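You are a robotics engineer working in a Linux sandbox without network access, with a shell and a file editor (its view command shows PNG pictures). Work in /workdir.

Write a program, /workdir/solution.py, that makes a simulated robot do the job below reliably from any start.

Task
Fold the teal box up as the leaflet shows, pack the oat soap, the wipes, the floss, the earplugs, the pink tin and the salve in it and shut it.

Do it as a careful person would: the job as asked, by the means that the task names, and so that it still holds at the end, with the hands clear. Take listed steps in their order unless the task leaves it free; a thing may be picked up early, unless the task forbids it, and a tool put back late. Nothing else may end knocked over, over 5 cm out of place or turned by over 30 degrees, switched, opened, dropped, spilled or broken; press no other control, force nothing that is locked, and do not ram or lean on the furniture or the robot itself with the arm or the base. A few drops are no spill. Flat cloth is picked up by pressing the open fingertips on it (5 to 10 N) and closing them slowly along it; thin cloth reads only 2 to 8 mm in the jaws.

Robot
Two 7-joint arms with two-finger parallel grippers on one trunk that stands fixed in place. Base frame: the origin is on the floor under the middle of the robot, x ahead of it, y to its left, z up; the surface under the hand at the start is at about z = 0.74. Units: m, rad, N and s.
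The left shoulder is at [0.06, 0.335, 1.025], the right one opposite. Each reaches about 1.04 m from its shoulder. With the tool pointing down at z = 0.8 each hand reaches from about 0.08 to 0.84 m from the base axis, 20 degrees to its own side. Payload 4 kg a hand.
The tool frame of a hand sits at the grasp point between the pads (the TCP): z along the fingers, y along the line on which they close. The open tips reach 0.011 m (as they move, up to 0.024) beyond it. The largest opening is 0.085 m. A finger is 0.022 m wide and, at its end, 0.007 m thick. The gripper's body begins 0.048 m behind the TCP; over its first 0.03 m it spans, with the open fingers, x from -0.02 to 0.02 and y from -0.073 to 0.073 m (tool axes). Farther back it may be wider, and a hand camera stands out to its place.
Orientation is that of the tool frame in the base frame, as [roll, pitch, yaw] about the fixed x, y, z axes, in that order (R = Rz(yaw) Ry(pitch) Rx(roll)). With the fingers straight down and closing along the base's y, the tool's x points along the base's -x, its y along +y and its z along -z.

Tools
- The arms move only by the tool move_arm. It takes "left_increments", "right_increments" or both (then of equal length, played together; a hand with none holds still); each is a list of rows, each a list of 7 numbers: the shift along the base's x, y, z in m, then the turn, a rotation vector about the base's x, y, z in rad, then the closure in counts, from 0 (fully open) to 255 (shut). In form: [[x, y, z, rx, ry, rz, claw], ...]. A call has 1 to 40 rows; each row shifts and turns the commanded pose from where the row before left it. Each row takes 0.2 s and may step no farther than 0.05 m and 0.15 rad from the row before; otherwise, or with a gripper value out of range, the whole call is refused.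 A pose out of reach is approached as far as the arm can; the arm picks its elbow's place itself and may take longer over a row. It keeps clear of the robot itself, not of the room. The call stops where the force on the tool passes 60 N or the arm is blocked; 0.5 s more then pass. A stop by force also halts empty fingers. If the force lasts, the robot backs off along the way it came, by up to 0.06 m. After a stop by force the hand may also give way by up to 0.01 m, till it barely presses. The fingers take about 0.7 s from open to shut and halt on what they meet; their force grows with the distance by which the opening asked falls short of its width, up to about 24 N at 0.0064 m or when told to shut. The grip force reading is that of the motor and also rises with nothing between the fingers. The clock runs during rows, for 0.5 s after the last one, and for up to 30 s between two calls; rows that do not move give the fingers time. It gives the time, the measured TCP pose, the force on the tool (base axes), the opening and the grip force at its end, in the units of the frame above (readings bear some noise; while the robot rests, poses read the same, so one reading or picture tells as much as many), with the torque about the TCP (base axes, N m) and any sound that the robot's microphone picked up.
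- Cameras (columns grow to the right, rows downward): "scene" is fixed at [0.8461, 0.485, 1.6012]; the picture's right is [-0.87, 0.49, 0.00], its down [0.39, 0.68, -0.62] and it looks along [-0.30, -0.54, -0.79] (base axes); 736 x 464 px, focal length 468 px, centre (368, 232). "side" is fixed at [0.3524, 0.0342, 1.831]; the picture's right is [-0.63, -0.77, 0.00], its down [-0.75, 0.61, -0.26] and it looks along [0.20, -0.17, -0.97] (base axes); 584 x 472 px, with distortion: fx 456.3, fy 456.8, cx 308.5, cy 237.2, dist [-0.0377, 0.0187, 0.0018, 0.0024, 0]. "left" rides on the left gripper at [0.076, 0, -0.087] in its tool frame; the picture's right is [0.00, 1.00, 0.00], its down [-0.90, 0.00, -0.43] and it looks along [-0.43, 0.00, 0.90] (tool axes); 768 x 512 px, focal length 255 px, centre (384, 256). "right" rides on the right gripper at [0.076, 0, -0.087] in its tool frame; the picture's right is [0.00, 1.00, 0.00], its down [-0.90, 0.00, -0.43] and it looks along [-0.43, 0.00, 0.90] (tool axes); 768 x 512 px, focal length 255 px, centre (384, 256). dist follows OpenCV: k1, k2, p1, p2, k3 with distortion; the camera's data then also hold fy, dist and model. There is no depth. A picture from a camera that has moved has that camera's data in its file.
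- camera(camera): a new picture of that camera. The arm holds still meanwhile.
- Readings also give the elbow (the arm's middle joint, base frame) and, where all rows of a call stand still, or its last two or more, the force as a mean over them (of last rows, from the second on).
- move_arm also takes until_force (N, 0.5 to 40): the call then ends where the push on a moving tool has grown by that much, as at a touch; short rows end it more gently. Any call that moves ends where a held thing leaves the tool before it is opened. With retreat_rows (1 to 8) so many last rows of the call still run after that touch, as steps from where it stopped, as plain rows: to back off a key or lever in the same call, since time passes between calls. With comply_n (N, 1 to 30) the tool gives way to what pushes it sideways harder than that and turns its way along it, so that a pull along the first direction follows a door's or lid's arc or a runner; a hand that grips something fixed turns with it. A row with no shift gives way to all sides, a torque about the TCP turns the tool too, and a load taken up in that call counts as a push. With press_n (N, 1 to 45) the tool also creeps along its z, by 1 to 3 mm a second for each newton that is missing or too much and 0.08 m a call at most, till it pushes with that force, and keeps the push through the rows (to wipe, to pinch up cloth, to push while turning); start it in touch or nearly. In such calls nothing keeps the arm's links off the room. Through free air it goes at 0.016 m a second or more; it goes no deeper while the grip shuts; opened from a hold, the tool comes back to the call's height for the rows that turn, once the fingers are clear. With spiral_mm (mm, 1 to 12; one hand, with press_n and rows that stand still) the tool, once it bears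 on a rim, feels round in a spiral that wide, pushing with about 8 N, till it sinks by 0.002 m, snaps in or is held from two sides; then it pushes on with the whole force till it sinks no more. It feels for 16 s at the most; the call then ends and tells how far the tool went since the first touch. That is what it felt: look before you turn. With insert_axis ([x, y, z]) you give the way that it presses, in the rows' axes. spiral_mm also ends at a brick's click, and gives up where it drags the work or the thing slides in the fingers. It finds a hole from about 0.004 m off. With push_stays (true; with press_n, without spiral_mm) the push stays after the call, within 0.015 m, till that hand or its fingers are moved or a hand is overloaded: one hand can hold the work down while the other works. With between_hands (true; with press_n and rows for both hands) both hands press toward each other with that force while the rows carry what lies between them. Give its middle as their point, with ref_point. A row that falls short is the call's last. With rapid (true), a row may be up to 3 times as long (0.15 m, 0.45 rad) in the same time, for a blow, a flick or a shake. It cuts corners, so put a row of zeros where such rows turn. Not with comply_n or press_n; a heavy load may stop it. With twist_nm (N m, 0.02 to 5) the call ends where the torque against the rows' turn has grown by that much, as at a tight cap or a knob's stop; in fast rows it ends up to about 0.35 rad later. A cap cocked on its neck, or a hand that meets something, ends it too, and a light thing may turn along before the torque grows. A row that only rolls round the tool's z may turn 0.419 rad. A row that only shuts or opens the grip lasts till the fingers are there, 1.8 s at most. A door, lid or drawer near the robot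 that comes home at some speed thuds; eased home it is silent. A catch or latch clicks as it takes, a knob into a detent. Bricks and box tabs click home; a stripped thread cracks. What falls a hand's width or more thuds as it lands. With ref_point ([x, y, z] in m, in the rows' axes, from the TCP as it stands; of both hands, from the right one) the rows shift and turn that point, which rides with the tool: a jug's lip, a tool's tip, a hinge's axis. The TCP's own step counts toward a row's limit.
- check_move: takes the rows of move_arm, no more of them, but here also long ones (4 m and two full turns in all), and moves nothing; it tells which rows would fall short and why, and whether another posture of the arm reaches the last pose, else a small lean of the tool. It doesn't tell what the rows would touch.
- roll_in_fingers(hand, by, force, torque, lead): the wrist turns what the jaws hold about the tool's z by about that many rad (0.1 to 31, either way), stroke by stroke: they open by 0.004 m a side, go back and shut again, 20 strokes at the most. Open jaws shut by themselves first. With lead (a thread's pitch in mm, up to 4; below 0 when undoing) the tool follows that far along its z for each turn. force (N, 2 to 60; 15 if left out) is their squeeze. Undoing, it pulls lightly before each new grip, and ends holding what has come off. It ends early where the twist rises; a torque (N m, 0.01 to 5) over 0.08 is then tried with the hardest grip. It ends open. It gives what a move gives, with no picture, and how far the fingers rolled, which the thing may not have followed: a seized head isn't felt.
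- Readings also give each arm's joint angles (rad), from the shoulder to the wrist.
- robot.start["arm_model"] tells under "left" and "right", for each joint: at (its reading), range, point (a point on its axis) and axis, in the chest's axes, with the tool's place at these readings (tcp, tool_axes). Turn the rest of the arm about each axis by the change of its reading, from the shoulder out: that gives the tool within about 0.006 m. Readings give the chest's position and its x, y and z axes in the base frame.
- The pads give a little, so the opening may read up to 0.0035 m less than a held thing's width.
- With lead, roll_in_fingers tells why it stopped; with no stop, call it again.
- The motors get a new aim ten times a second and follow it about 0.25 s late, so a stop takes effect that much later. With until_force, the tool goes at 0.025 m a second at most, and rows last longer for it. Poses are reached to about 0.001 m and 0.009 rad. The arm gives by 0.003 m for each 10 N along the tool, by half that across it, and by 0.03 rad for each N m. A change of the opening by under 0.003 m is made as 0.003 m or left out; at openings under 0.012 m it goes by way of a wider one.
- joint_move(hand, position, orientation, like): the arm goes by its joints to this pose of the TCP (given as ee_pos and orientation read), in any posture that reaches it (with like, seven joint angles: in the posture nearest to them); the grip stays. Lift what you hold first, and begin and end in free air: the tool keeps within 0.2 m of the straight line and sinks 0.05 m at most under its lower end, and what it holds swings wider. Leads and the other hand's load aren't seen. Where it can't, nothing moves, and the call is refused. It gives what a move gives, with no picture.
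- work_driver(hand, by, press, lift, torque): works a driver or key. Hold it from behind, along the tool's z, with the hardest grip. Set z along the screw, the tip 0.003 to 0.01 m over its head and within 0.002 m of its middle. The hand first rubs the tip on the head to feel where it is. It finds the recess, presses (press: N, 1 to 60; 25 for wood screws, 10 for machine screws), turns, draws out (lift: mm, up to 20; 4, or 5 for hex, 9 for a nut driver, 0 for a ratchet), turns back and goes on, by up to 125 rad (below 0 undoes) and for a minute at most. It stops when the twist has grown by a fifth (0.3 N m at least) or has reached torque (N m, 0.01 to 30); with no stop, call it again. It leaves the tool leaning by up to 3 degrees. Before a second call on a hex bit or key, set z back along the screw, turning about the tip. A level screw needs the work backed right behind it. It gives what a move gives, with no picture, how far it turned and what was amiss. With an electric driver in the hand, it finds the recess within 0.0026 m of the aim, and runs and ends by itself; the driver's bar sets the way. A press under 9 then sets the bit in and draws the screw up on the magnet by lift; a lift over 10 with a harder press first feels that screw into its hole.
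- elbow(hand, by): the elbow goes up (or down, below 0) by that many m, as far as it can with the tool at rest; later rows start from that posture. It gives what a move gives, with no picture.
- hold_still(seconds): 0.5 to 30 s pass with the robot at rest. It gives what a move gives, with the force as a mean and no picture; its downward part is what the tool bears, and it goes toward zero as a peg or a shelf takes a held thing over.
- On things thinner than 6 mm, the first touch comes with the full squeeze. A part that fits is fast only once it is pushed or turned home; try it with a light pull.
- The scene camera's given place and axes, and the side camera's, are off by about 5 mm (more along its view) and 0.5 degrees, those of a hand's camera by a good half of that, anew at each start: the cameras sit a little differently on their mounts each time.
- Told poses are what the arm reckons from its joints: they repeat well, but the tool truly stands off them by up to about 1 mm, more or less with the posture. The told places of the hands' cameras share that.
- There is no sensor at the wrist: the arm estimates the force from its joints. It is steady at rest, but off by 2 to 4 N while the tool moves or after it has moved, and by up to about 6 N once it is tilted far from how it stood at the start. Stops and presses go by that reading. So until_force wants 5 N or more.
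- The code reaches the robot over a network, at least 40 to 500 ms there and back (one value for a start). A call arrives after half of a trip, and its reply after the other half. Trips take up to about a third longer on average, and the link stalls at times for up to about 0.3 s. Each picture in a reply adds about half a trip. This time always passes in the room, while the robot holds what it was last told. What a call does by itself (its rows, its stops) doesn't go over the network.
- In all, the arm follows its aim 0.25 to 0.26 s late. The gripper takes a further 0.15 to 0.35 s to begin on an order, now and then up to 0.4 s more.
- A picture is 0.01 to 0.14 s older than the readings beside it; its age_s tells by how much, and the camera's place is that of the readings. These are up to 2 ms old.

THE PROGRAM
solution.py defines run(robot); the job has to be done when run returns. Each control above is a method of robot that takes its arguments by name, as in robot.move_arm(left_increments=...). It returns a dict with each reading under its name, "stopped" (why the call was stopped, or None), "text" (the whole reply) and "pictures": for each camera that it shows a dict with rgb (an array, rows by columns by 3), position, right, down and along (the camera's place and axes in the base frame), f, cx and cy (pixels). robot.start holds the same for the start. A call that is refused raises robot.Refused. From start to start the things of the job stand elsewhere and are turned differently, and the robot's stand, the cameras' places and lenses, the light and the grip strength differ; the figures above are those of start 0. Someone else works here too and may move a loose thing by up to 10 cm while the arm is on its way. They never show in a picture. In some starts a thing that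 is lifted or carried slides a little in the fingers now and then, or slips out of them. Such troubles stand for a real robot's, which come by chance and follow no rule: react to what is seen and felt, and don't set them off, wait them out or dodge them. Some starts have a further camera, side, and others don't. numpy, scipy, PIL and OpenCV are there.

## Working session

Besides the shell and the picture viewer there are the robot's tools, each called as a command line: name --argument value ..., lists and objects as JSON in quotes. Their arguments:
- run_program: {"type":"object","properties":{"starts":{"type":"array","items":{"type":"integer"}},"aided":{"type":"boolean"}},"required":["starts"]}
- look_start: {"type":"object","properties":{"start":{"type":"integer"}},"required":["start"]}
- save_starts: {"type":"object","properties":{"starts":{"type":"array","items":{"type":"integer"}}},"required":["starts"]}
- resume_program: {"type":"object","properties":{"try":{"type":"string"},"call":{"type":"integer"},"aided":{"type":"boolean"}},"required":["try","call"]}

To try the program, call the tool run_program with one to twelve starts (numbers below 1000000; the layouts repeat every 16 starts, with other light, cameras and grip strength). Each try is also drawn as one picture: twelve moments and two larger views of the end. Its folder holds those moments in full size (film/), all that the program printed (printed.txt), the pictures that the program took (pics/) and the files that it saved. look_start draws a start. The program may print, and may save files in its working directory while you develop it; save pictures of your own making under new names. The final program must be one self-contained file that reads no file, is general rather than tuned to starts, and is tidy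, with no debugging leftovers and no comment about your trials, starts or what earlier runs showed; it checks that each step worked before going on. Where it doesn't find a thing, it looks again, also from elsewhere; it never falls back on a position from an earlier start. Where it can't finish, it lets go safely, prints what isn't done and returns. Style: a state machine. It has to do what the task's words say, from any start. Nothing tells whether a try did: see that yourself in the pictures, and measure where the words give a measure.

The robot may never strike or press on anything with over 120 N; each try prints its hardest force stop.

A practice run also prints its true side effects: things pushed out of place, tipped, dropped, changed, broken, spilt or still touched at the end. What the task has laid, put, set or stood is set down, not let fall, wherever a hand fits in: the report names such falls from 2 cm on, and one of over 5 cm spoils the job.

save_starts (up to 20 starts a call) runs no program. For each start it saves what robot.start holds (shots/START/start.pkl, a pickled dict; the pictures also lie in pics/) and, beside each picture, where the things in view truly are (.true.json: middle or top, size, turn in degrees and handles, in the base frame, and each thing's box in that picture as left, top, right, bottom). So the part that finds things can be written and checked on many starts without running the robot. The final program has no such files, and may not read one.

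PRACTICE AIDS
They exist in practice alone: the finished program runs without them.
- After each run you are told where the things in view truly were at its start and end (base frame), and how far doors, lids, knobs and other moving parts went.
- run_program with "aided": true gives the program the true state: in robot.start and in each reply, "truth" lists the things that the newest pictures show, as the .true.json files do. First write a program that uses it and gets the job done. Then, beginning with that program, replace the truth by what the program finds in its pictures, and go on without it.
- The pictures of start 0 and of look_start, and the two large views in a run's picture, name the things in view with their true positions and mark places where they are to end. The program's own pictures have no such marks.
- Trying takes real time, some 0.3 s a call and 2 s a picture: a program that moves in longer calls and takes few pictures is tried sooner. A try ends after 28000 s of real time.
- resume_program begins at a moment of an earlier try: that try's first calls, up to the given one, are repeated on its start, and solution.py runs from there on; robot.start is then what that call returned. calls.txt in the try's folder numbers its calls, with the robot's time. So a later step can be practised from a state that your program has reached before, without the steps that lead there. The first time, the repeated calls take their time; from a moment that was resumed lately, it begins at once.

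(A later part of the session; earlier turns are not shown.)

```bash
cd /workdir && cat src/g_pack.py
```

```text
# ---------------------------------------------------------------- moving the things

CARRYING_HEIGHT = 0.028
TIP_OVERLAP = 0.012


def hand_hull(gap):
    """Points on the outside of a hand and its camera, in tool axes."""
    ends = [((0.011, gap / 2 + 0.007, tip_reach(gap)), (0.02, gap / 2 + 0.033, -0.03)),
            ((-0.011, gap / 2 + 0.007, tip_reach(gap)), (-0.02, gap / 2 + 0.033, -0.03)),
            ((0.02, 0.073, -0.05), (-0.02, 0.073, -0.05)), ((0.088, 0.022, -0.08), (0.097, 0.022, -0.11)),
            ((-0.058, 0.015, -0.08), (-0.058, 0.015, -0.13)), ((0.07, 0.045, -0.14), (-0.04, 0.04, -0.16))]
    half = np.vstack([np.linspace(first, last, 4) for first, last in ends])
    return np.vstack([half, half * (1, -1, 1)])


@dataclass(frozen=True)
class Grasp:
    """A way to take a thing. fit_to_pack: the hand is upright and closes across the thing's width."""
    hand: str
    grip: Grip
    width: float
    fit_to_pack: bool


class Packer:
    """Finds the things, moves them out of the way and packs them."""

    def __init__(self, box, table, sightings):
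        self.box, self.arms, self.table, self.sightings = box, box.arms, table, sightings
        self.packed, self.held = set(), None

    def local(self, place):
        return self.box.frame.from_base(place)

    @property
    def travel_height(self):
        return LOOKING_HEIGHT if self.box.standing else 0.10

    def obstacle_heights(self, points, but):
        """How high the leaflet, the box and the other things stand under these points."""
        heights = np.clip(2 * (points[:, 0] - self.table.depth_at(points[:, 1])), 0, None)
        for thing, sighting in self.sightings.items():
            if thing is not but:
                within = np.abs(turned(points - sighting.place, -sighting.yaw)) < np.divide(sighting.size[:2], 2) + 0.004
                heights = np.maximum(heights, within.all(axis=1) * (sighting.size[2] + 0.004))
        if self.box.standing:
            x, y, _ = self.local(points).T
            box = np.interp(y, (0.075, 0.2), (RIM_Z, 0.155)) * (np.abs(x) < 0.096) * (y > -0.082) * (y < 0.275)
            heights = np.maximum(heights, box)
        return heights

    def plan_grasp(self, thing, hand):
        """The plainest grasp that the arm reaches and that keeps the hand clear of everything else."""
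        sighting, frame = self.sightings[thing], self.box.frame
        x, y, _ = self.local(sighting.place)
        disc = thing.round and sighting.size == thing.size
        options = []
        for turn in range(0, 360, 15 if disc else 90):
            heading = (frame.yaw if disc else sighting.yaw) + turn
            spin = (side_of_robot(hand) * (heading - frame.yaw)) % 360
            along = np.array([cos(heading), sin(heading), 0]) @ frame.axes
            crosswise = not disc and turn % 180 != 0
            width = sighting.size[0 if crosswise else 1]
            for lean, shift in product((0, -10, 10, -20, 20, -30, 30), (0, -0.008, 0.008)):
                grip = Grip(x + shift * along[0], y + shift * along[1], max(sighting.size[2] - TIP_OVERLAP, 0.005), spin,
                            lean * along[0], lean * along[1], min(width + 0.024, MAX_GAP))
                if 70 <= spin <= 290 and all(within_reach(hand, frame, grip.moved(z=up)) for up in (0, 0.05)):
                    place, axes = tool_pose(hand, frame, grip)
                    hull = place + hand_hull(grip.gap) @ axes.T
                    clashes = np.sum(hull[:, 2] - TABLE_Z < self.obstacle_heights(hull, thing))
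                    cost = 100 * clashes + abs(lean) + 25 * crosswise + 2000 * abs(shift) + abs(spin - 180) / 50
                    options.append((cost, Grasp(hand, grip, width, not (lean or crosswise or shift))))
        if not options:
            raise Trouble(f"the {thing.name} is out of reach")
        return min(options, key=lambda option: option[0])[1]

    def may_lie(self, thing):
        """A test for the places where this thing may be: on the table or in the box, but not where another one is."""
        others = cKDTree([seen.place[:2] for other, seen in self.sightings.items() if other is not thing])
        return lambda points: self.table.holds(points) * (others.query(points[..., :2])[0] > 0.02)

    def look_from_two_sides(self, thing, hand, height, span):
        last = self.sightings[thing].place
        x, y, _ = self.local(last)
        if self.box.standing and abs(x) < 0.25 and -0.1 < y < 0.42:
            height = max(height, LOOKING_HEIGHT)
        views = []
        for aside in np.multiply((0.35, -0.35), height * self.box.side_of(hand)):
            stations = [Grip(x + 0.05 + height * sin(lean), y + aside, height, lean_x=lean, gap=MAX_GAP) for lean in (0, 15, 30)]
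            station = next((grip for grip in stations if within_reach(hand, self.box.frame, grip)), stations[-1])
            self.box.go(hand, *([] if views else self.box.over(hand, station, self.travel_height)), station)
            views.append(self.arms.view(hand))
        return sight_thing(views, thing, last, span, self.may_lie(thing), sizes=thing.stances)

    def look_for(self, thing):
        """Looks where the thing was last seen, then farther round, then all over the table. Gives the hand that saw it."""
        for height, span in ((0.13, 0.11), (0.25, 0.25), (0.13, 0.05)):
            hand = "left" if self.sightings[thing].place[1] > 0 else "right"
            self.box.stand_by(self.box.other(hand))
            seen = self.look_from_two_sides(thing, hand, height, span)
            if seen:
                self.sightings[thing] = seen
                return hand
            if height > LOOKING_HEIGHT:
                self.sightings.update(find_things(self.arms, overview(self.arms, SURVEY), [thing], self.may_lie(thing)))
        raise Missing(f"the {thing.name} is not to be seen")

    def pick(self, thing, hand):
        """Takes the thing, after a last look from right above it. Gives the grasp."""
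        seen, grasp = self.sightings[thing], self.plan_grasp(thing, hand)
        hover = grasp.grip.but(z=seen.size[2] + 0.035, gap=MAX_GAP)
        self.box.go(hand, *self.box.over(hand, hover, 0.06), hover)
        again = sight_thing([self.arms.view(hand)], thing, seen.place, 0.01, self.may_lie(thing), sizes=[seen.size])
        if not again or np.linalg.norm(again.place - seen.place) > 0.007:
            raise Trouble(f"the {thing.name} is no longer where it was seen")
        self.box.go(hand, grasp.grip.but(z=seen.size[2] + 0.008))
        self.box.go(hand, grasp.grip, until_force=12)
        self.box.go(hand, grasp.grip.but(gap=0))
        if abs(self.arms.opening(hand) - grasp.width) > 0.007:
            raise Trouble(f"the {thing.name} is not in the jaws")
        self.held = thing, grasp, self.box.frame
        return grasp

    def carry(self, thing, grasp, path):
        """Carries the held thing. Wherever that ends, it is to be looked for under the hand."""
        try:
            self.box.go(grasp.hand, *[grip.but(gap=0) for grip in path], step=0.03, carrying=True)
        finally:
            place = self.arms.pose(grasp.hand)[0]
            self.sightings[thing] = replace(self.sightings[thing], place=np.array([*place[:2], self.sightings[thing].place[2]]))
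        if self.arms.opening(grasp.hand) < grasp.width - 0.01:
            raise Trouble(f"the {thing.name} slipped out of the jaws")

    def set_down(self, grasp, grip):
        """Lowers the held thing till it is there or touches, and lets go of it."""
        hand = grasp.hand
        if not self.arms.move(self.box.frame, {hand: [grip.but(gap=0)]}, carrying=True, until_force=12):
            if self.box.grip(hand).z > grip.z + 0.027:
                raise Trouble("something is in the way of the thing in the hand")
            grip = self.box.grip(hand)
        opened = grip.but(gap=self.arms.opening(hand) + 0.008)
        self.box.go(hand, opened)
        self.held = None
        self.box.go(hand, opened.but(z=0.075))

    def put_back(self):
        """Sets a thing that is still in a hand down where it was taken."""
        if self.held:
            thing, grasp, frame = self.held
            self.held = None
            if self.arms.opening(grasp.hand) > grasp.width - 0.01:
                here = self.box.grip(grasp.hand)
                x, y, _ = self.local(frame.to_base([grasp.grip.x, grasp.grip.y, 0]))
                goal = grasp.grip.but(x=x, y=y)
                self.carry(thing, grasp, self.way_to(thing, replace(grasp, grip=here.but(z=goal.z)), goal))
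                self.set_down(grasp, goal)

    def way_to(self, thing, grasp, goal):
        """The straight way for a held thing, no higher than it and the hand need to clear what is below."""
        start, frame = grasp.grip, self.box.frame
        count = int(np.hypot(goal.x - start.x, goal.y - start.y) / 0.015) + 4
        path = [Grip(*values) for values in np.linspace(astuple(start), astuple(goal.but(z=start.z)), count)]
        underside = grid((0, 0), 0.036, 0.012, TABLE_Z).reshape(-1, 3)
        lifts = []
        for grip in path:
            place, axes = tool_pose(grasp.hand, frame, grip)
            hull = np.vstack([place + hand_hull(grasp.width) @ axes.T, underside + place * (1, 1, 0)])
            lifts.append(np.max(self.obstacle_heights(hull, thing) - hull[:, 2] + TABLE_Z) + 0.012)
        lifts = np.maximum(maximum_filter1d(lifts, 3), CARRYING_HEIGHT)
        slope = 0.025 * np.abs(np.subtract.outer(range(count), range(count)))
        return [grip.moved(z=lift) for grip, lift in zip(path, np.max(lifts - slope, axis=1))]

    def park(self, thing, grasp, is_free):
        """Sets the held thing down at the nearest roomy place for which is_free holds."""
        here = self.sightings[thing].place
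        places = self.table.roomy_places()
        fine = is_free(places) & (places[:, 0] < 0.70) & (places[:, 1] * side_of_robot(grasp.hand) > 0.12)
        fine &= self.table.depth_at(places[:, 1]) - places[:, 0] > 0.10
        for other, sighting in self.sightings.items():
            fine &= (np.linalg.norm(places - sighting.place, axis=1) > 0.095) | (other is thing)
        if not fine.any():
            self.set_down(grasp, grasp.grip)
            raise Trouble(f"there is no room for the {thing.name}")
        x, y, _ = self.local(places[fine][np.argmin(np.linalg.norm(places[fine] - here, axis=1))])
        goal = grasp.grip.but(x=x, y=y)
        self.carry(thing, grasp, self.way_to(thing, grasp, goal))
        self.set_down(grasp, goal)

    def away_from_box(self, places):
        x, y, _ = self.local(places).T
        return (np.abs(x) > 0.2) | (y < -0.2) | (y > 0.36)

    def over_box(self, thing, as_far_as=BACK_Y):
        x, y, _ = self.local(self.sightings[thing].place)
        return abs(x) < SIDE_X and FRONT_Y < y < as_far_as

    def draw_to_slot(self, thing, hand):
        """Draws a thing that fell into the box to its place there, with the fingertips on its top."""
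        seen = self.sightings[thing]
        x, y, _ = self.local(seen.place)
        top = Grip(x, y, seen.size[2] + CARD, 270 if abs(y) / BACK_Y < abs(x) / SIDE_X else 180)
        there = top.but(x=thing.slot[0], y=thing.slot[1])
        self.box.go(hand, *self.box.over(hand, top), top.moved(z=0.025))
        self.box.go(hand, top, until_force=12)
        self.box.go(hand, top.pushing(z=-6), there.pushing(z=-6), there, step=0.006)
        self.box.go(hand, there.but(z=0.10))
        self.sightings[thing] = replace(seen, place=self.box.frame.to_base([*thing.slot, seen.size[2] / 2]))

    def pack(self, thing):
        """Puts the thing in its place in the box, or first where it can be taken as that needs."""
        try:
            hand = self.look_for(thing)
        except Missing:
            if not self.over_box(thing, FLAP_Y):
                raise
            print(f"The {thing.name} left the hand over the box and is nowhere on the table.")
            self.packed.add(thing)
            return
        if self.over_box(thing):
            self.draw_to_slot(thing, hand)
            self.packed.add(thing)
            return
        grasp = self.pick(thing, hand)
        if not grasp.fit_to_pack:
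            self.park(thing, grasp, self.away_from_box)
            return
        x, y = thing.slot
        slot = Grip(x, y, grasp.grip.z + CARD, lean_y=-5 * np.sign(y))
        self.carry(thing, grasp, self.way_to(thing, grasp, slot))
        self.set_down(grasp, slot)
        last = self.sightings[thing]
        seen = sight_thing([self.box.locate_walls(hand)], thing, last.place, 0.01, self.may_lie(thing), TABLE_Z + CARD, [last.size])
        self.sightings[thing] = seen or last
        if seen and self.over_box(thing):
            self.packed.add(thing)
```

```bash
cd /workdir && cat src/h_job.py src/y_dev.py
```

```text
# ---------------------------------------------------------------- the job


class Job:
    """The state machine. Each state does one step, checks it, and gives the state that comes next."""
    TRIES = 4

    def __init__(self, robot):
        self.robot, self.arms = robot, Arms(robot)
        self.box = self.table = self.packer = None

    def get_ready(self):
        """turn the hands into their working posture"""
        for hand in HANDS:
            self.arms.unwind(hand, ROOM, Grip(-0.42, -0.24 * side_of_robot(hand), 0.36))
        return self.survey

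    def survey(self):
        """find the blank, the table's edges and the things"""
        views = overview(self.arms, SURVEY)
        outline = flat_edges(OUTLINE)
        pose, share = outline.fit(views, outline.search(views, (0.57, 0.0), (0.25, 0.4), range(0, 360, 3)))
        if share < 0.4:
            views = overview(self.arms, ((0.5, 0.15, 0.3, 8), *SURVEY))
            pose, share = outline.fit(views, outline.search(views, (0.57, 0.0), (0.25, 0.4), range(0, 360, 3)))
        if share < 0.4:
            raise Trouble("the blank is not to be seen")
        pose, _ = outline.fit(views, pose, list(self.arms.mounts.values()))
        self.box, self.table = Folder(self.arms, pose), Table(views, pose)
        self.packer = Packer(self.box, self.table, find_things(self.arms, views, THINGS, self.table.holds))
        self.table.take_off(self.packer.sightings.values())
        return self.make_room

    def working_pose(self):
        """Where the blank is best folded: across the table, between its near edge and the leaflet.

        A finger would catch on the table's edge if a flap ended there: the flaps lie well inside it or stand out over it.
        """
        mirror, near = self.box.frame.mirror, self.table.near
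        y = 0.08 * mirror
        farthest = min(self.table.depth_at(y - mirror * np.linspace(-0.16, 0.32, 25)).min() - 0.21, 0.565)
        x = np.clip(0.52, near + 0.16, farthest) if near + 0.16 <= farthest else near + 0.10
        return np.array([x, y, 180 * np.round(self.box.pose[2] / 180)])

    def clear_of_work(self, places, margin):
        """Whether things at these places are clear of the blank on its way to be folded, and of the hands there."""
        goal, outline = self.working_pose(), flat_edges(OUTLINE).points[::3]
        swept = np.vstack([pose[:2] + turned(outline, pose[2]) for pose in np.linspace(self.box.pose, goal, 12)])
        x, y, _ = frame_of(goal).from_base(places).T
        apart = np.minimum(np.maximum.reduce([np.abs(x) - 0.18, -0.135 - y, y - 0.26]),
                           np.maximum.reduce([np.abs(x) - 0.03, -0.265 - y, y - 0.385]))
        return np.minimum(cKDTree(swept).query(places[:, :2])[0], apart) > margin

    def in_the_way(self, margin=0.045):
        return [thing for thing, seen in self.packer.sightings.items() if not self.clear_of_work(seen.place[None], margin)]

    def make_room(self):
        """move the things that are in the way"""
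        if not self.in_the_way():
            return self.place_blank
        thing = self.in_the_way()[0]
        hand = self.packer.look_for(thing)
        if thing in self.in_the_way():
            self.packer.park(thing, self.packer.pick(thing, hand), lambda places: self.clear_of_work(places, 0.06))
        return self.make_room

    def place_blank(self):
        """slide the blank to where it is folded"""
        box = self.box
        views = box.locate(OUTLINE)
        goal = self.working_pose()
        if self.in_the_way(0.035):
            return self.make_room
        if (np.abs(goal - box.pose) < (0.008, 0.02, 3)).all():
            return self.calibrate
        box.slide(goal, self.table.near, views[box.back])
        return self.place_blank

    def calibrate(self):
        """work out from several views of the blank how the hands' cameras sit"""
        box, views = self.box, []
        for x, y, height, spin, lean in ((0.12, 0.2, 0.3, 180, 0), (-0.06, 0.2, 0.3, 180, 12), (0, 0.2, 0.24, 90, 0),
                                         (0, 0.13, 0.22, 270, 0)):
            box.move({hand: [Grip(x, 0.06 + box.side_of(hand) * y, height, spin, lean, gap=MAX_GAP)] for hand in HANDS})
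            views += [self.arms.view(hand) for hand in HANDS]
        box.pose, share = flat_edges(OUTLINE).fit(views, box.pose, list(self.arms.mounts.values()))
        if share < 0.8:
            raise Trouble("the views of the blank do not agree")
        return self.sides

    def sides(self):
        """fold the sides up"""
        self.box.fold_sides()
        return self.ears

    def ears(self):
        """turn the four ears in"""
        self.box.fold_ears()
        return self.front_wall

    def front_wall(self):
        """raise the front wall, roll it over the ears and lock its tabs"""
        self.box.fold_front_wall()
        return self.lid_flaps

    def lid_flaps(self):
        """fold the lid's wings and flap up"""
        self.box.fold_lid_flaps()
        return self.back_wall

    def back_wall(self):
        """raise the back wall"""
        self.box.raise_back_wall()
        return self.pack

    def pack(self):
        """pack the things"""
        left_to_do = [thing for thing in THINGS if thing not in self.packer.packed]
        if not left_to_do:
            return self.shut
        self.packer.pack(left_to_do[0])
        return self.pack

    def shut(self):
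        """shut the lid"""
        self.box.shut()
        return None

    def let_go(self):
        """Takes the push off both hands, opens what is held and lifts them clear."""
        if self.packer:
            self.packer.put_back()
        frame = self.box.frame if self.box else ROOM
        for hand in HANDS:
            here = self.arms.grip(hand, frame).pushing()
            loose = here.but(gap=min(self.arms.opening(hand) + 0.01, MAX_GAP)) if here.gap < self.arms.opening(hand) - 0.004 else here
            self.arms.move(frame, {hand: [loose]})
            self.arms.move(frame, {hand: [loose.but(z=max(loose.z, LOOKING_HEIGHT))]})

    def run(self, state=None):
        state, failures, visits = state or self.get_ready, 0, Counter()
        while state:
            visits[state] += 1
            try:
                state, failures = self.step(state), 0
            except (Trouble, self.robot.Refused) as trouble:
                print(f"While about to {state.__doc__}: {trouble}")
                self.let_go()
                failures += 1
            if failures >= self.TRIES or visits[state] >= 30:
                print(f"Not done: {state.__doc__}, and what comes after that.")
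                return
        print("The box is folded, packed and shut.")

    def step(self, state):
        return state()


def run(robot):
    Job(robot).run()

import pickle,glob,os,sys,io,traceback,warnings
np.set_printoptions(precision=4,suppress=True,linewidth=200)
_log=open('log.txt','w')
def print(*a,**k): _log.write(' '.join(map(str,a))+'\n'); _log.flush()
DEV=dict(stop=None,scene=(),hook=None,cams=('scene',),retry=True)
class Spy:
    def __init__(s,robot):
        s.robot=robot; s.start=robot.start; s.Refused=robot.Refused; s.last=robot.start; s.n=0; s.T={}; s.now={}; s.note()
    def note(s,r=None):
        r=r or s.last
        if r.get('truth'):
            s.now={t['name'].replace('teal box ',''):t for t in r['truth']}
            for n in [t.name for t in THINGS]+['teal box']:
                if n in s.now and n in s.T:
                    a,b=np.array(s.T[n]['centre']),np.array(s.now[n]['centre']); d=[np.linalg.norm(b-s.last[h+'_ee_pos']) for h in HANDS]
                    if np.linalg.norm(a-b)>.012 and min(d)>.045 and not(n=='teal box' and s.last['left_finger_gap']+s.last['right_finger_gap']<.005): print('  >> JUMP',s.n,n,a,b,s.T[n]['yaw'],s.now[n]['yaw'],'tilt',s.now[n]['tilt'],'d',np.round(d,2))
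            s.T.update(s.now)
    def __getattr__(s,k):
        f=getattr(s.robot,k)
        def g(**kw):
            r=f(**kw); s.n+=1
            if 'clock' in r: s.last=r
            s.note(r)
            if k=='camera':
                p=r['pictures'][kw['camera']]; cv2.imwrite(f'c{s.n}.jpg',p['rgb'][...,::-1],[1,95]); pickle.dump({a:b for a,b in p.items() if a!='rgb'},open(f'c{s.n}.pkl','wb'))
            for l in r['text'].split('\n'):
                if l and not l.startswith(('left_','right_','chest','clock','left joints','right joints','taken','stops so far')): print('  >>',s.n,k,l[:160])
            return r
        return g
    def ang(s):
        b=s.now.get('teal box',{})
        return f"{b.get('centre','')} {b.get('yaw','')} t{b.get('tilt','')} "+' '.join(f"{''.join(w[0] for w in n.split())}={v['now']:.0f}" for n,v in sorted(s.now.items()) if 'now' in v and abs(v['now'])>1)
class Pk(pickle.Pickler):
    def persistent_id(s,o):
        if isinstance(o,Spy): return 'robot'
        if isinstance(o,type) and globals().get(o.__name__) is o and o.__module__==Job.__module__: return 'class:'+o.__name__
        if isinstance(o,Thing): return 'thing:'+o.name
def unpk(data,robot):
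    class U(pickle.Unpickler):
        def persistent_load(s,p):
            if p=='robot': return robot
            if p.startswith('class:'): return globals()[p[6:]]
            return next(t for t in THINGS if t.name==p[6:])
    return U(io.BytesIO(data)).load()
def key(r): return (r['clock'],*r['left_ee_pos'],*r['right_ee_pos'])
_st=open('states.pkl','wb')
class Stop(BaseException): pass
def step(self,state):
    R=self.robot; print('==',state.__name__,'call',R.n,'t',round(R.last['clock']),R.ang())
    if state.__name__==DEV['stop']: raise Stop
    b=io.BytesIO(); keep=self.arms.reading; self.arms.reading={k:v for k,v in keep.items() if k!='pictures'}; Pk(b).dump(self); self.arms.reading=keep
    pickle.dump((key(R.last),R.n,state.__name__,b.getvalue()),_st); _st.flush()
    try: return state()
    except Trouble as t:
        if DEV['retry']: raise
        print('TROUBLE',t); raise Stop
Job.step=step
_go=Arms.go
def go(self,frame,paths,**o):
    f=sys._getframe(1)
    while f.f_code.co_name in('go','move'): f=f.f_back
    try: _go(self,frame,paths,**o)
    finally:
        nm=f.f_code.co_name
        if nm in DEV['scene']:
            for c in DEV['cams']: self.robot.camera(camera=c)
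        if nm not in('stand_by','look_from_two_sides','overview','calibrate','travel'):
            print(' ',self.robot.n,f'{nm}:{f.f_lineno-f.f_code.co_firstlineno}',*[f"{h[0]} e{(self.lag(h)@frame.axes*1000).round().astype(int)} F{(self.force(h)@frame.axes).round().astype(int)} g{self.opening(h)*1000:.0f}" for h in paths],self.robot.ang())
Arms.go=go
_fit=Edges.fit
def fit(self,views,pose,mounts=()):
    p,q=_fit(self,views,pose,mounts); b=SPY.now.get('teal box'); e=''
    if b: e=f"err {(turned(p[:2]-b['centre'][:2],-p[2])*1000).round(1)} {(p[2]-b['yaw']+180)%360-180:.1f}"
    print('  # fit',len(views),'z' if self.height>.76 else '',p,round(q,2),e,*[(m*1000).round(1) for m in mounts]); return p,q
Edges.fit=fit
_cov=Box.covered
def cov(self,view,x,y,half=.004):
    p=self.frame.to_base(grid((x,y),half,.002,CARD)); t=view.sample(view.teal,p)
    print('  # covered',x,y,round(float(np.nansum(t)/t.size),2),'nan' if np.isnan(t).any() else ''); return _cov(self,view,x,y,half)
Box.covered=cov
_view=Arms.view
def view(self,hand):
    v=_view(self,hand); v.n=self.robot.n; return v
Arms.view=view
_sight=sight_thing
def sight_thing(view,thing,near,span,*a,**k):
    r=_sight(view,thing,near,span,*a,**k); t=SPY.T.get(thing.name)
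    if np.max(span)<.33: print('  # see',thing.name,r and f'{r.place} {r.yaw} {r.size[2]} sc {r.score:.2f}',t and r and f"err {((r.place-t['centre'])*1000).round()} tilt {t['tilt']}")
    return r
def run(robot):
    global SPY
    SPY=R=Spy(robot); job=None; state=None
    if R.start['clock']>0:
        best=9e9
        for f in sorted(glob.glob('/workdir/runs/*/states.pkl'),key=os.path.getmtime)[-60:]:
            with open(f,'rb') as h:
                try:
                    while True:
                        rec=pickle.load(h)
                        if len(rec)!=4: break
                        d=np.abs(np.subtract(rec[0],key(R.start)))@[.01,1,1,1,1,1,1]
                        if d<=best+1e-6: best=d; got=rec; src=f
                except (EOFError,pickle.UnpicklingError): pass
        job=unpk(got[3],R); R.n=got[1]; state=getattr(job,got[2]); job.arms.reading=R.start; print('resumed',src,got[1],got[2],best)
    job=job or Job(R)
    try:
        if DEV['hook']: state=DEV['hook'](job,state)
        job.run(state)
    except Stop: pass
    except Exception: print(traceback.format_exc())
    R.camera(camera='scene'); print('END',R.n,round(R.last['clock']),R.ang())
    b=R.now.get('teal box')
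    if b:
        for t in THINGS:
            if t.name in R.T: print('  ',t.name,(turned(np.subtract(R.T[t.name]['centre'],b['centre']),-b['yaw'])*1000).round(),R.T[t.name]['centre'][2],R.T[t.name]['tilt'],end=';') 
```

```bash
cd /workdir && cat src/c_blank.py src/d_vision.py
```

```text
# ---------------------------------------------------------------- the box and the things

TABLE_Z = 0.74

# The blank in its own frame: the origin in the middle of the box's floor, y toward the lid.
CARD = 0.003
SIDE_X, WALL_HEIGHT = 0.0914, 0.0532
EAR_Y = 0.0734
FRONT_Y, RIM_WIDTH, INNER_HEIGHT = -0.0768, 0.0069, 0.0521
BACK_Y, LID_Y, FLAP_Y = 0.0765, 0.1297, 0.2725
FLAP_LENGTH = 0.0448
WING_X, WING_LENGTH = 0.087, 0.0438
RIM_Y, RIM_Z = -0.0733, 0.0562

# The free edges of the flat blank's parts on its +x half; the card lies to the left of each line.
OUTLINE = {
    "front wall": [(0, -0.1886), (0.034, -0.1886), (0.035, -0.1916), (0.066, -0.1916), (0.067, -0.1886),
                   (0.086, -0.1886), (0.089, -0.1365)],
    "front ears": [(0.0948, -0.1333), (0.1326, -0.1333), (0.1425, -0.1136), (0.1425, -0.0742)],
    "sides": [(0.1446, -0.0742), (0.1446, 0.0742)],
    "back ears": [(0.1425, 0.0742), (0.1425, 0.1136), (0.1326, 0.1333), (0.105, 0.1333)],
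    "wings": [(0.1105, 0.1487), (0.1222, 0.1667), (0.1318, 0.1859), (0.1318, 0.2483), (0.088, 0.2654)],
    "lid flap": [(0.082, 0.2725), (0.07, 0.3173), (0, 0.3173)],
}
# The upper edges of the standing walls, as they show from above the box.
WALL_TOPS = [[(0, -0.0783), (0.085, -0.0783)], [(0.0899, -0.065), (0.0899, 0.065)]]


@dataclass(frozen=True)
class Thing:
    """A thing to pack: its size, its colours as View.tint gives them, its place in the box, what a sighting must score."""
    name: str
    size: tuple
    round: bool
    colours: tuple
    slot: tuple
    least_score: float = 0.8

    @property
    def stances(self):
        """Its length, width and height for each of the faces that it can stand on."""
        return sorted({(*sorted(np.delete(self.size, up).tolist())[::-1], self.size[up]) for up in range(3)})


THINGS = (
    Thing("oat soap", (0.056, 0.036, 0.020), False, ((-0.75, 0.14, -0.30),), (0.045, -0.021), least_score=0.6),
    Thing("wipes", (0.052, 0.038, 0.018), False, ((-0.11, -0.20, 0.24), (-0.85, -0.33, 0.39)), (0.0, 0.029)),
    Thing("floss", (0.040, 0.034, 0.017), False, ((-0.1, -0.22, -0.15), (-0.9, -0.39, -0.14)), (0.053, 0.029)),
    Thing("earplugs", (0.044, 0.032, 0.020), False, ((-0.23, 0.26, -0.25), (-0.9, 0.44, -0.30)), (-0.012, -0.021)),
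    Thing("pink tin", (0.042, 0.042, 0.018), True, ((-0.2, 0.35, 0.18),), (-0.054, 0.029)),
    Thing("salve", (0.034, 0.034, 0.018), True, ((-0.45, 0.13, -0.95), (-0.25, 0.11, -0.55)), (-0.058, -0.021)),
)
TEAL = (-0.6, -0.69, 0.12)
OTHER_COLOURS = (TEAL, (-0.35, -0.35, 0.06), (-0.2, 0.0, 0.0), (-0.3, -0.03, 0.12), (0.2, -0.06, 0.07), (-1.6, -0.03, 0.08))

# ---------------------------------------------------------------- vision

CLEAR_ROWS = 270
MOUNT_SPREAD = np.array([0.003] * 3 + [0.006] * 3)


def is_teal(tint):
    return (np.hypot(tint[..., 1] - TEAL[1], tint[..., 2] - TEAL[2]) < 0.3).astype(np.float32)


class View:
    """A hand camera's picture. mount holds the shift and the turn by which that camera sits off its told place."""

    def __init__(self, picture, mount):
        self.mount = mount
        self.told_place = np.array(picture["position"])
        self.told_axes = np.array([picture[name] for name in ("right", "down", "along")]).T
        self.focal, self.centre = picture["f"], np.array([picture["cx"], picture["cy"]]) - 0.5
        rgb = cv2.GaussianBlur(picture["rgb"].astype(np.float32), (0, 0), 0.7)
        red, green, blue = np.log(rgb + 8).transpose(2, 0, 1)
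        tint = np.dstack([(red + green + blue) / 3, red - green, blue - green])
        pale = tint[:CLEAR_ROWS].reshape(-1, 3)
        pale = pale[np.argsort(np.hypot(pale[:, 1] - 0.05, pale[:, 2] + 0.2) - 0.3 * pale[:, 0])[:len(pale) // 5]]
        self.tint = tint - np.median(pale, axis=0)  # brightness, redness and blueness against the table's
        self.greenness = rgb[..., 1] - rgb[..., 0] * np.exp(-np.median(pale[:, 1]))
        self.teal = is_teal(self.tint)

    def camera(self, mount=None):
        mount = self.mount if mount is None else mount
        return self.told_place + self.told_axes @ mount[:3], self.told_axes @ Rotation.from_rotvec(mount[3:]).as_matrix()

    def pixels(self, points):
        place, axes = self.camera()
        seen = (points - place) @ axes
        return self.centre + self.focal * seen[..., :2] / np.maximum(seen[..., 2:], 1e-3)

    def bare_table(self, seeds):
        """1 on the smooth, table-coloured areas that hold many of the seed points, else 0."""
        slope = np.gradient(cv2.GaussianBlur(self.tint, (0, 0), 1.0) * (1, 2, 2), axis=(0, 1))
        slope, plain = np.linalg.norm(slope, axis=(0, 3)), np.hypot(self.tint[..., 1], self.tint[..., 2]) < 0.12
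        smooth = plain & (slope < max(0.016, 2.5 * np.median(slope[:CLEAR_ROWS][plain[:CLEAR_ROWS]])))
        smooth = cv2.morphologyEx(smooth.astype(np.uint8), cv2.MORPH_OPEN, np.ones((5, 5)))
        areas = cv2.connectedComponents(smooth, connectivity=4)[1].astype(np.float32)
        met = self.sample(areas, seeds[None])
        names, counts = np.unique(met[met > 0], return_counts=True)
        return np.isin(areas, names[counts > 0.15 * counts.sum()]).astype(np.float32)

    def points(self, pixels, height, mount=None):
        """Where the rays of these pixels meet a level plane."""
        place, axes = self.camera(mount)
        rays = np.column_stack([(pixels - self.centre) / self.focal, np.ones(len(pixels))]) @ axes.T
        return place + rays * (height - place[2]) / rays[:, 2:]

    def sample(self, image, points):
        """An image's values at a grid of points; NaN where they are out of view or behind the open gripper."""
        pixels = self.pixels(points).astype(np.float32)
        column, row = pixels[..., 0], pixels[..., 1]
        values = cv2.remap(image, column, row, cv2.INTER_LINEAR, borderMode=cv2.BORDER_REPLICATE)
        aside = np.abs(column - self.centre[0])
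        values[(row < 1) | (aside > self.centre[0] - 1) | (row > np.where(aside < 80, 400, CLEAR_ROWS + 15))] = np.nan
        return values


def grid(centre, half, step, height):
    """Points of a level rectangle round a centre; x grows along its rows' first index, y along the second."""
    counts = np.ceil(np.broadcast_to(half, 2) / step).astype(int)
    x, y = np.meshgrid(*[c + step * np.arange(-n, n + 1) for c, n in zip(centre[:2], counts)], indexing="ij")
    return np.dstack([x, y, np.full_like(x, height)])


def turned(points, degrees):
    return np.asarray(points)[..., :2] @ np.array([[cos(degrees), sin(degrees)], [-sin(degrees), cos(degrees)]])


def best_place(points, margin, yaws, probes):
    """Slides a template over a grid. probes(yaw) lists its (map, offset) pairs, whose values are summed.

    Gives the best sum, its place and its yaw.
    """
    step = points[1, 0, 0] - points[0, 0, 0]
    border = int(np.ceil(margin / step))
    rows, columns = np.array(points.shape[:2]) - 2 * border
    best = (-np.inf, None, None)
    for yaw in yaws:
        total = np.zeros((rows, columns), np.float32)
        for image, offset in probes(yaw):
            row, column = border + np.round(offset / step).astype(int)
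            total += image[row:row + rows, column:column + columns]
        row, column = np.unravel_index(total.argmax(), total.shape)
        if total[row, column] > best[0]:
            best = (float(total[row, column]), points[row + border, column + border], yaw)
    return best


class Edges:
    """Level edges of the card, alike on both its halves, as points with outward normals."""

    def __init__(self, lines, height):
        points, normals = [], []
        for line in np.array([pair for line in lines for pair in zip(line, line[1:])]):
            length, way = np.linalg.norm(line[1] - line[0]), unit(line[1] - line[0])
            for along in np.arange(0.004, length - 0.003, 0.005):
                points.append(line[0] + along * way)
                normals.append((way[1], -way[0]))
        self.points = np.vstack([points, np.multiply(points, (-1, 1))])
        self.normals = np.vstack([normals, np.multiply(normals, (-1, 1))])
        self.height = TABLE_Z + height

    def search(self, views, centre, span, yaws):
        """The rough pose (x, y, yaw) at which these edges part teal from other colours best."""
        margin = np.linalg.norm(self.points, axis=1).max() + 0.01
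        points = grid(centre, margin + np.asarray(span), 0.005, self.height)
        seen = np.array([view.sample(view.teal, points) - 0.5 for view in views])
        inside = cv2.blur(np.nansum(seen, axis=0) / np.maximum(np.isfinite(seen).sum(axis=0), 1), (3, 3))
        inside = inside.astype(np.float32)
        sides = ((inside, self.points - 0.008 * self.normals), (-inside, self.points + 0.008 * self.normals))
        _, place, yaw = best_place(points, margin, yaws, lambda yaw: [
            (image, offset) for image, offsets in sides for offset in turned(offsets[::2], yaw)])
        return np.array([place[0], place[1], yaw])

    def trace(self, view, pose, reach):
        """Finds these edges in a view, within reach of where the pose puts them: their indices and pixels."""
        steps = np.linspace(-1.5 * reach, 1.5 * reach, 61)
        places, normals = pose[:2] + turned(self.points, pose[2]), turned(self.normals, pose[2])
        across = places[:, None] + normals[:, None] * steps[:, None]
        across = np.dstack([across, np.full(across.shape[:2], self.height)])
        greenness, teal = view.sample(view.greenness, across), view.sample(view.teal, across)
        found, offsets = [], []
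        for index in np.flatnonzero(np.isfinite(greenness).all(axis=1)):
            fall = -np.gradient(greenness[index])
            peak = 10 + np.argmax(fall[10:-10])
            if teal[index, :peak - 5].mean() > 0.5 > teal[index, peak + 6:].mean():
                weights = np.clip(fall - fall[peak] / 3, 0, None) * (np.abs(np.arange(61) - peak) <= 10)
                found.append(index)
                offsets.append(weights @ steps / weights.sum())
        found = np.array(found, int)
        hits = places[found] + normals[found] * np.array(offsets)[:, None]
        return found, view.pixels(np.column_stack([hits, np.full(len(hits), self.height)]))

    def misses(self, view, found, pixels, pose, mount=None):
        hits = view.points(pixels, self.height, mount)[:, :2]
        return np.sum((turned(hits - pose[:2], -pose[2]) - self.points[found]) * self.normals[found], axis=1)

    def fit(self, views, pose, mounts=()):
        """Refines a pose, and with it the given camera mounts. Gives the pose and the share of the edges seen there."""
        def mount_of(view, values):
            return next((values[3 + 6 * i:9 + 6 * i] for i, mount in enumerate(mounts) if mount is view.mount), None)

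        for reach in (0.014, 0.007, 0.005):
            traces = [self.trace(view, pose, reach) for view in views]

            def residuals(values):
                misses = np.concatenate([self.misses(view, *trace, values[:3], mount_of(view, values))
                                         for view, trace in zip(views, traces)]) / (reach / 6)
                return np.concatenate([0.3 * np.sign(misses) * np.sqrt(np.log1p(misses ** 2)),
                                       (values[:3] - pose) * (10, 10, 0.03),
                                       (values[3:].reshape(-1, 6) / MOUNT_SPREAD).ravel()])

            values = least_squares(residuals, np.concatenate([pose, *mounts]), x_scale="jac").x
            pose = values[:3]
            for mount, fitted in zip(mounts, values[3:].reshape(-1, 6)):
                mount[:] = fitted
        agreeing = {index for view, (found, pixels) in zip(views, traces)
                    for index in found[np.abs(self.misses(view, found, pixels, pose)) < 0.0025]}
        return pose, len(agreeing) / len(self.points)


def flat_edges(parts):
    return Edges([OUTLINE[part] for part in parts], CARD)


@dataclass(frozen=True)
class Sighting:
    """Where a thing lies: its middle, the way of its length, its length, width and height, and how sure that is."""
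    place: np.ndarray
    yaw: float
    size: tuple
    score: float


def own_colour(tint, thing):
    """1 where a thing's colours are the nearest known ones, -1 for those of another thing, else 0."""
    palette = [(colour, 0) for colour in OTHER_COLOURS]
    palette += [(colour, 1 if other is thing else -1) for other in THINGS for colour in other.colours]
    distances = [np.sum(((tint - colour) * (0.3, 1, 1)) ** 2, axis=2) for colour, _ in palette]
    return np.float32([value for _, value in palette])[np.argmin(np.nan_to_num(distances), axis=0)]


def edge_maps(tint, scale):
    """For every fifth degree, how clearly a rectified picture shows an edge that faces that way."""
    slope_x, slope_y = np.nan_to_num(np.gradient(tint * (1, 2, 2), axis=(0, 1))) * scale
    slopes = [np.linalg.norm(slope_x * cos(angle) + slope_y * sin(angle), axis=2) for angle in range(0, 180, 5)]
    return np.tanh(np.clip(slopes - 1.5 * np.roll(slopes, 18, axis=0), 0, None) / 0.06).astype(np.float32)


def fit_thing(views, thing, size, near, floor):
    """Fits the outline of a thing's top, and that of its foot where it shows, to the sharp edges near a place."""
    cameras = [view.camera()[0] for view in views]
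    feet = [(camera - near)[:2] * size[2] / (camera[2] - floor) for camera in cameras]
    margin = np.hypot(*size[:2]) / 2 + np.linalg.norm(feet, axis=1).max()
    points = grid(near, margin + 0.022, 0.001, floor + size[2])
    tints = [view.sample(view.tint, points) for view in views]
    colour = sum(own_colour(tint, thing) - is_teal(tint) for tint in tints) / 4
    edges = [edge_maps(tint, np.linalg.norm(camera - near) / 0.2) / 2 for tint, camera in zip(tints, cameras)]

    disc = thing.round and size[0] == size[1]
    if disc:
        normals = np.arange(0, 360, 10)
        outline = size[0] / 2 * np.column_stack([cos(normals), sin(normals)])
    else:
        normals = np.repeat((0, 90, 180, 270), 9)
        outline = np.vstack([turned([(1, t) for t in np.linspace(-0.88, 0.88, 9)], a) for a in (0, 90, 180, 270)])
        outline *= np.divide(size[:2], 2)

    def probes(yaw):
        for point, normal in zip(turned(outline, yaw), normals + yaw):
            yield from [(colour, 0.8 * point), (colour, 0.4 * point)]
            for maps, foot in zip(edges, feet):
                edge, shows = maps[int(round(normal / 5)) % 36], foot @ (cos(normal), sin(normal)) > 0.002
                yield from [(edge, point), (edge, point + foot * shows)]

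    score, place, yaw = best_place(points, margin, [0] if disc else np.arange(0, 180, 3), probes)
    return Sighting(place - UP * size[2] / 2, yaw, size, score / len(outline) / len(views))


def sight_thing(views, thing, near, span, allowed, floor=TABLE_Z, sizes=None):
    """The best sighting of a thing within span of a place, or None. allowed tells where it may lie.

    sizes lists the ways in which it may stand; the one that accounts for the most edges is taken.
    """
    points = grid(near, np.add(span, 0.02), 0.002, floor + thing.size[2])
    colour = sum(own_colour(view.sample(view.tint, points), thing) for view in views) / len(views)
    response = (cv2.blur(colour, (19, 19)) - 1.5 * cv2.blur(np.maximum(colour, 0), (49, 49))) * allowed(points)
    places = [np.array([near[0], near[1], floor + thing.size[2]])]
    for _ in range(3):
        row, column = np.unravel_index(response.argmax(), response.shape)
        if response[row, column] > 0.04 and np.linalg.norm(points[row, column] - places[0]) > 0.008:
            places.append(points[row, column])
        cv2.circle(response, (int(column), int(row)), 20, 0, -1)
    fits = [fit_thing(views, thing, size, place, floor) for place in places for size in sizes or [thing.size]]
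    return max((fit for fit in fits if fit.score > thing.least_score and allowed(fit.place)),
               key=lambda fit: (fit.score - 0.5) * sum(fit.size[:2]), default=None)
```

```bash
cd /workdir && cat src/e_world.py
```

```text
# ---------------------------------------------------------------- what is known of the table and the box

ROOM = Frame(np.array([0.0, 0.0, TABLE_Z]), 180.0, 1)
LOOKING_HEIGHT = 0.22
SURVEY = ((0.42, 0.24, 0.36, 0), (0.6, 0.24, 0.36, 15))
SECOND_LOOKS = (((0.5, 0.38, 0.3, 8),), ((0.48, 0.16, 0.3, 8), (0.62, 0.36, 0.26, 20)))


def side_of_robot(hand):
    return 1 if hand == "left" else -1


def frame_of(pose):
    """The Frame of a box at this pose (x, y, yaw): x toward the robot, y toward the lid."""
    mirror = 1 if cos(pose[2]) < 0 else -1
    return Frame(np.array([pose[0], pose[1], TABLE_Z]), pose[2] + (0 if mirror > 0 else 180), mirror)


def overview(arms, stations):
    """Views of the whole table from both hands, at stations given as (x, y, height, lean)."""
    views = []
    for x, y, height, lean in stations:
        arms.go(ROOM, {hand: [Grip(-x, -y * side_of_robot(hand), height, lean_x=lean, gap=MAX_GAP)] for hand in HANDS})
        views += [arms.view(hand) for hand in HANDS]
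    return views


def find_things(arms, views, things, allowed):
    """Sightings of things anywhere on the table: in the given views, or else in new ones."""
    found = {}
    for stations in ((), *SECOND_LOOKS):
        views = overview(arms, stations) or views
        for thing in things:
            if thing not in found:
                seen = [sight_thing([view], thing, (0.6, 0.0), (0.35, 0.7), allowed) for view in views]
                if any(seen):
                    found[thing] = max(filter(None, seen), key=lambda sighting: sighting.score)
        if len(found) == len(things):
            return found
    raise Missing("not found: " + ", ".join(thing.name for thing in things if thing not in found))


class Table:
    """The table's bare part, its near edge, and how far back it is free of tall things like the leaflet."""
    STEP = 0.005

    def __init__(self, views, pose):
        self.points = grid((0.6, 0.0), (0.45, 0.75), self.STEP, TABLE_Z)
        self.x, self.y = self.points[:, 0, 0], self.points[0, :, 1]
        outline = flat_edges(OUTLINE)
        seeds = pose[:2] + turned(outline.points + 0.025 * outline.normals, pose[2])
        seeds = np.column_stack([seeds, np.full(len(seeds), TABLE_Z)])[seeds[:, 0] > pose[0] - 0.03]
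        self.bare = np.any([view.sample(view.bare_table(seeds), self.points) > 0.5 for view in views], axis=0)
        self.near = np.percentile(self.x[self.bare.argmax(axis=0)][self.bare.any(axis=0)], 30)
        x, y = frame_of(pose).from_base(self.points).transpose(2, 0, 1)[:2]
        self.bare |= (np.abs(x) < 0.16) & (y > -0.205) & (y < 0.33) & (self.points[..., 0] > self.near)
        self.far = self.far_edge(self.bare, 15)

    def far_edge(self, bare, speck):
        """For each y, the x at which the big things behind the bare part begin; what is under speck cells is left out."""
        blocked = ~bare & (self.points[..., 0] > self.near + 0.15)
        blocked = cv2.morphologyEx(blocked.astype(np.uint8), cv2.MORPH_OPEN, np.ones((speck, speck)))
        areas = cv2.connectedComponents(blocked)[1]
        behind = np.isin(areas, areas[-1][areas[-1] > 0])
        return minimum_filter1d(np.where(behind.any(axis=0), self.x[behind.argmax(axis=0)], self.x[-1]), 7)

    def take_off(self, sightings):
        """Counts the table under the things as bare."""
        for sighting in sightings:
            self.bare |= ((np.linalg.norm(self.points - sighting.place, axis=2) < 0.055)
                          & (self.points[..., 0] > self.near))
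        self.far = self.far_edge(self.bare, 4)

    def depth_at(self, y):
        return np.interp(y, self.y, self.far)

    def holds(self, points):
        """Whether these points lie over the bare table or over small things on it."""
        top = cv2.morphologyEx(self.bare.astype(np.uint8), cv2.MORPH_CLOSE, np.ones((17, 17)))
        cells = np.round((points[..., :2] - self.points[0, 0, :2]) / self.STEP).astype(int)
        return top[np.clip(cells[..., 0], 0, len(self.x) - 1), np.clip(cells[..., 1], 0, len(self.y) - 1)]

    def roomy_places(self):
        """Places with bare table all round."""
        closed = cv2.morphologyEx(self.bare.astype(np.uint8), cv2.MORPH_CLOSE, np.ones((3, 3)))
        return self.points[cv2.distanceTransform(closed, cv2.DIST_L2, 5) * self.STEP > 0.07]


class Box:
    """Keeps track of the box. One hand works on the side of its front wall, the other on the side of its lid."""

    def __init__(self, arms, pose):
        self.arms, self.pose = arms, pose
        self.front, self.back = HANDS[::self.frame.mirror]
        self.standing = False

    @property
    def frame(self):
        return frame_of(self.pose)

    def side_of(self, hand):
        return -1 if hand == self.front else 1

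    def other(self, hand):
        return self.back if hand == self.front else self.front

    def grip(self, hand):
        return self.arms.grip(hand, self.frame)

    def force(self, hand):
        return self.arms.force(hand) @ self.frame.axes

    def move(self, paths, **options):
        self.arms.go(self.frame, paths, **options)

    def go(self, hand, *path, **options):
        self.move({hand: list(path)}, **options)

    def over(self, hand, grip, height=0.10):
        """The path that rises from where the hand is and ends above a grip."""
        here = self.grip(hand).pushing()
        return [here, here.but(z=max(here.z, height)), grip.pushing().but(z=max(grip.z, height))]

    def lookout(self, hand):
        """A hand's place at its own end of the box, from which it sees the blank's whole width."""
        return Grip(0.035, 0.02 + self.side_of(hand) * 0.2, LOOKING_HEIGHT + 0.02, gap=MAX_GAP)

    def stand_by(self, *hands):
        self.move({hand: self.over(hand, self.lookout(hand), LOOKING_HEIGHT) for hand in hands})

    def track(self, edges, views, least):
        """Updates the pose from views of some edges. True if the box lay about where it was thought to."""
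        pose, share = edges.fit(views, self.pose)
        if share < least:
            rough = edges.search(views, self.pose, 0.13, self.pose[2] + np.arange(-45, 46, 3))
            pose, share = edges.fit(views, rough)
        if share < least / 2:
            raise Lost("the box is not to be seen")
        shift, self.pose = np.linalg.norm((pose - self.pose) * (1, 1, 0.003)), pose
        return shift < 0.02 and share >= least

    def locate(self, parts):
        """Finds the box by the outline of parts that lie flat, with both hands at their lookouts."""
        for _ in range(3):
            self.stand_by(*HANDS)
            views = {hand: self.arms.view(hand) for hand in HANDS}
            if self.track(flat_edges(parts), list(views.values()), 0.6):
                return views
        raise Lost("the box does not show clearly")

    def locate_walls(self, hand):
        """Finds the box by the tops of its walls, with one hand above it. Gives that hand's view."""
        above = Grip(0.046, 0, LOOKING_HEIGHT, gap=MAX_GAP)
        for _ in range(3):
            self.go(hand, *self.over(hand, above, LOOKING_HEIGHT))
            view = self.arms.view(hand)
            if self.track(Edges(WALL_TOPS, RIM_Z - 0.001), [view], 0.6):
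                return view
        raise Lost("the box's walls do not show clearly")

    def covered(self, view, x, y, half=0.004):
        """Whether teal card hides a good part of the table round this point of the flat blank."""
        points = self.frame.to_base(grid((x, y), half, 0.002, CARD))
        return np.nansum(view.sample(view.teal, points)) > 0.22 * points[..., 0].size
```

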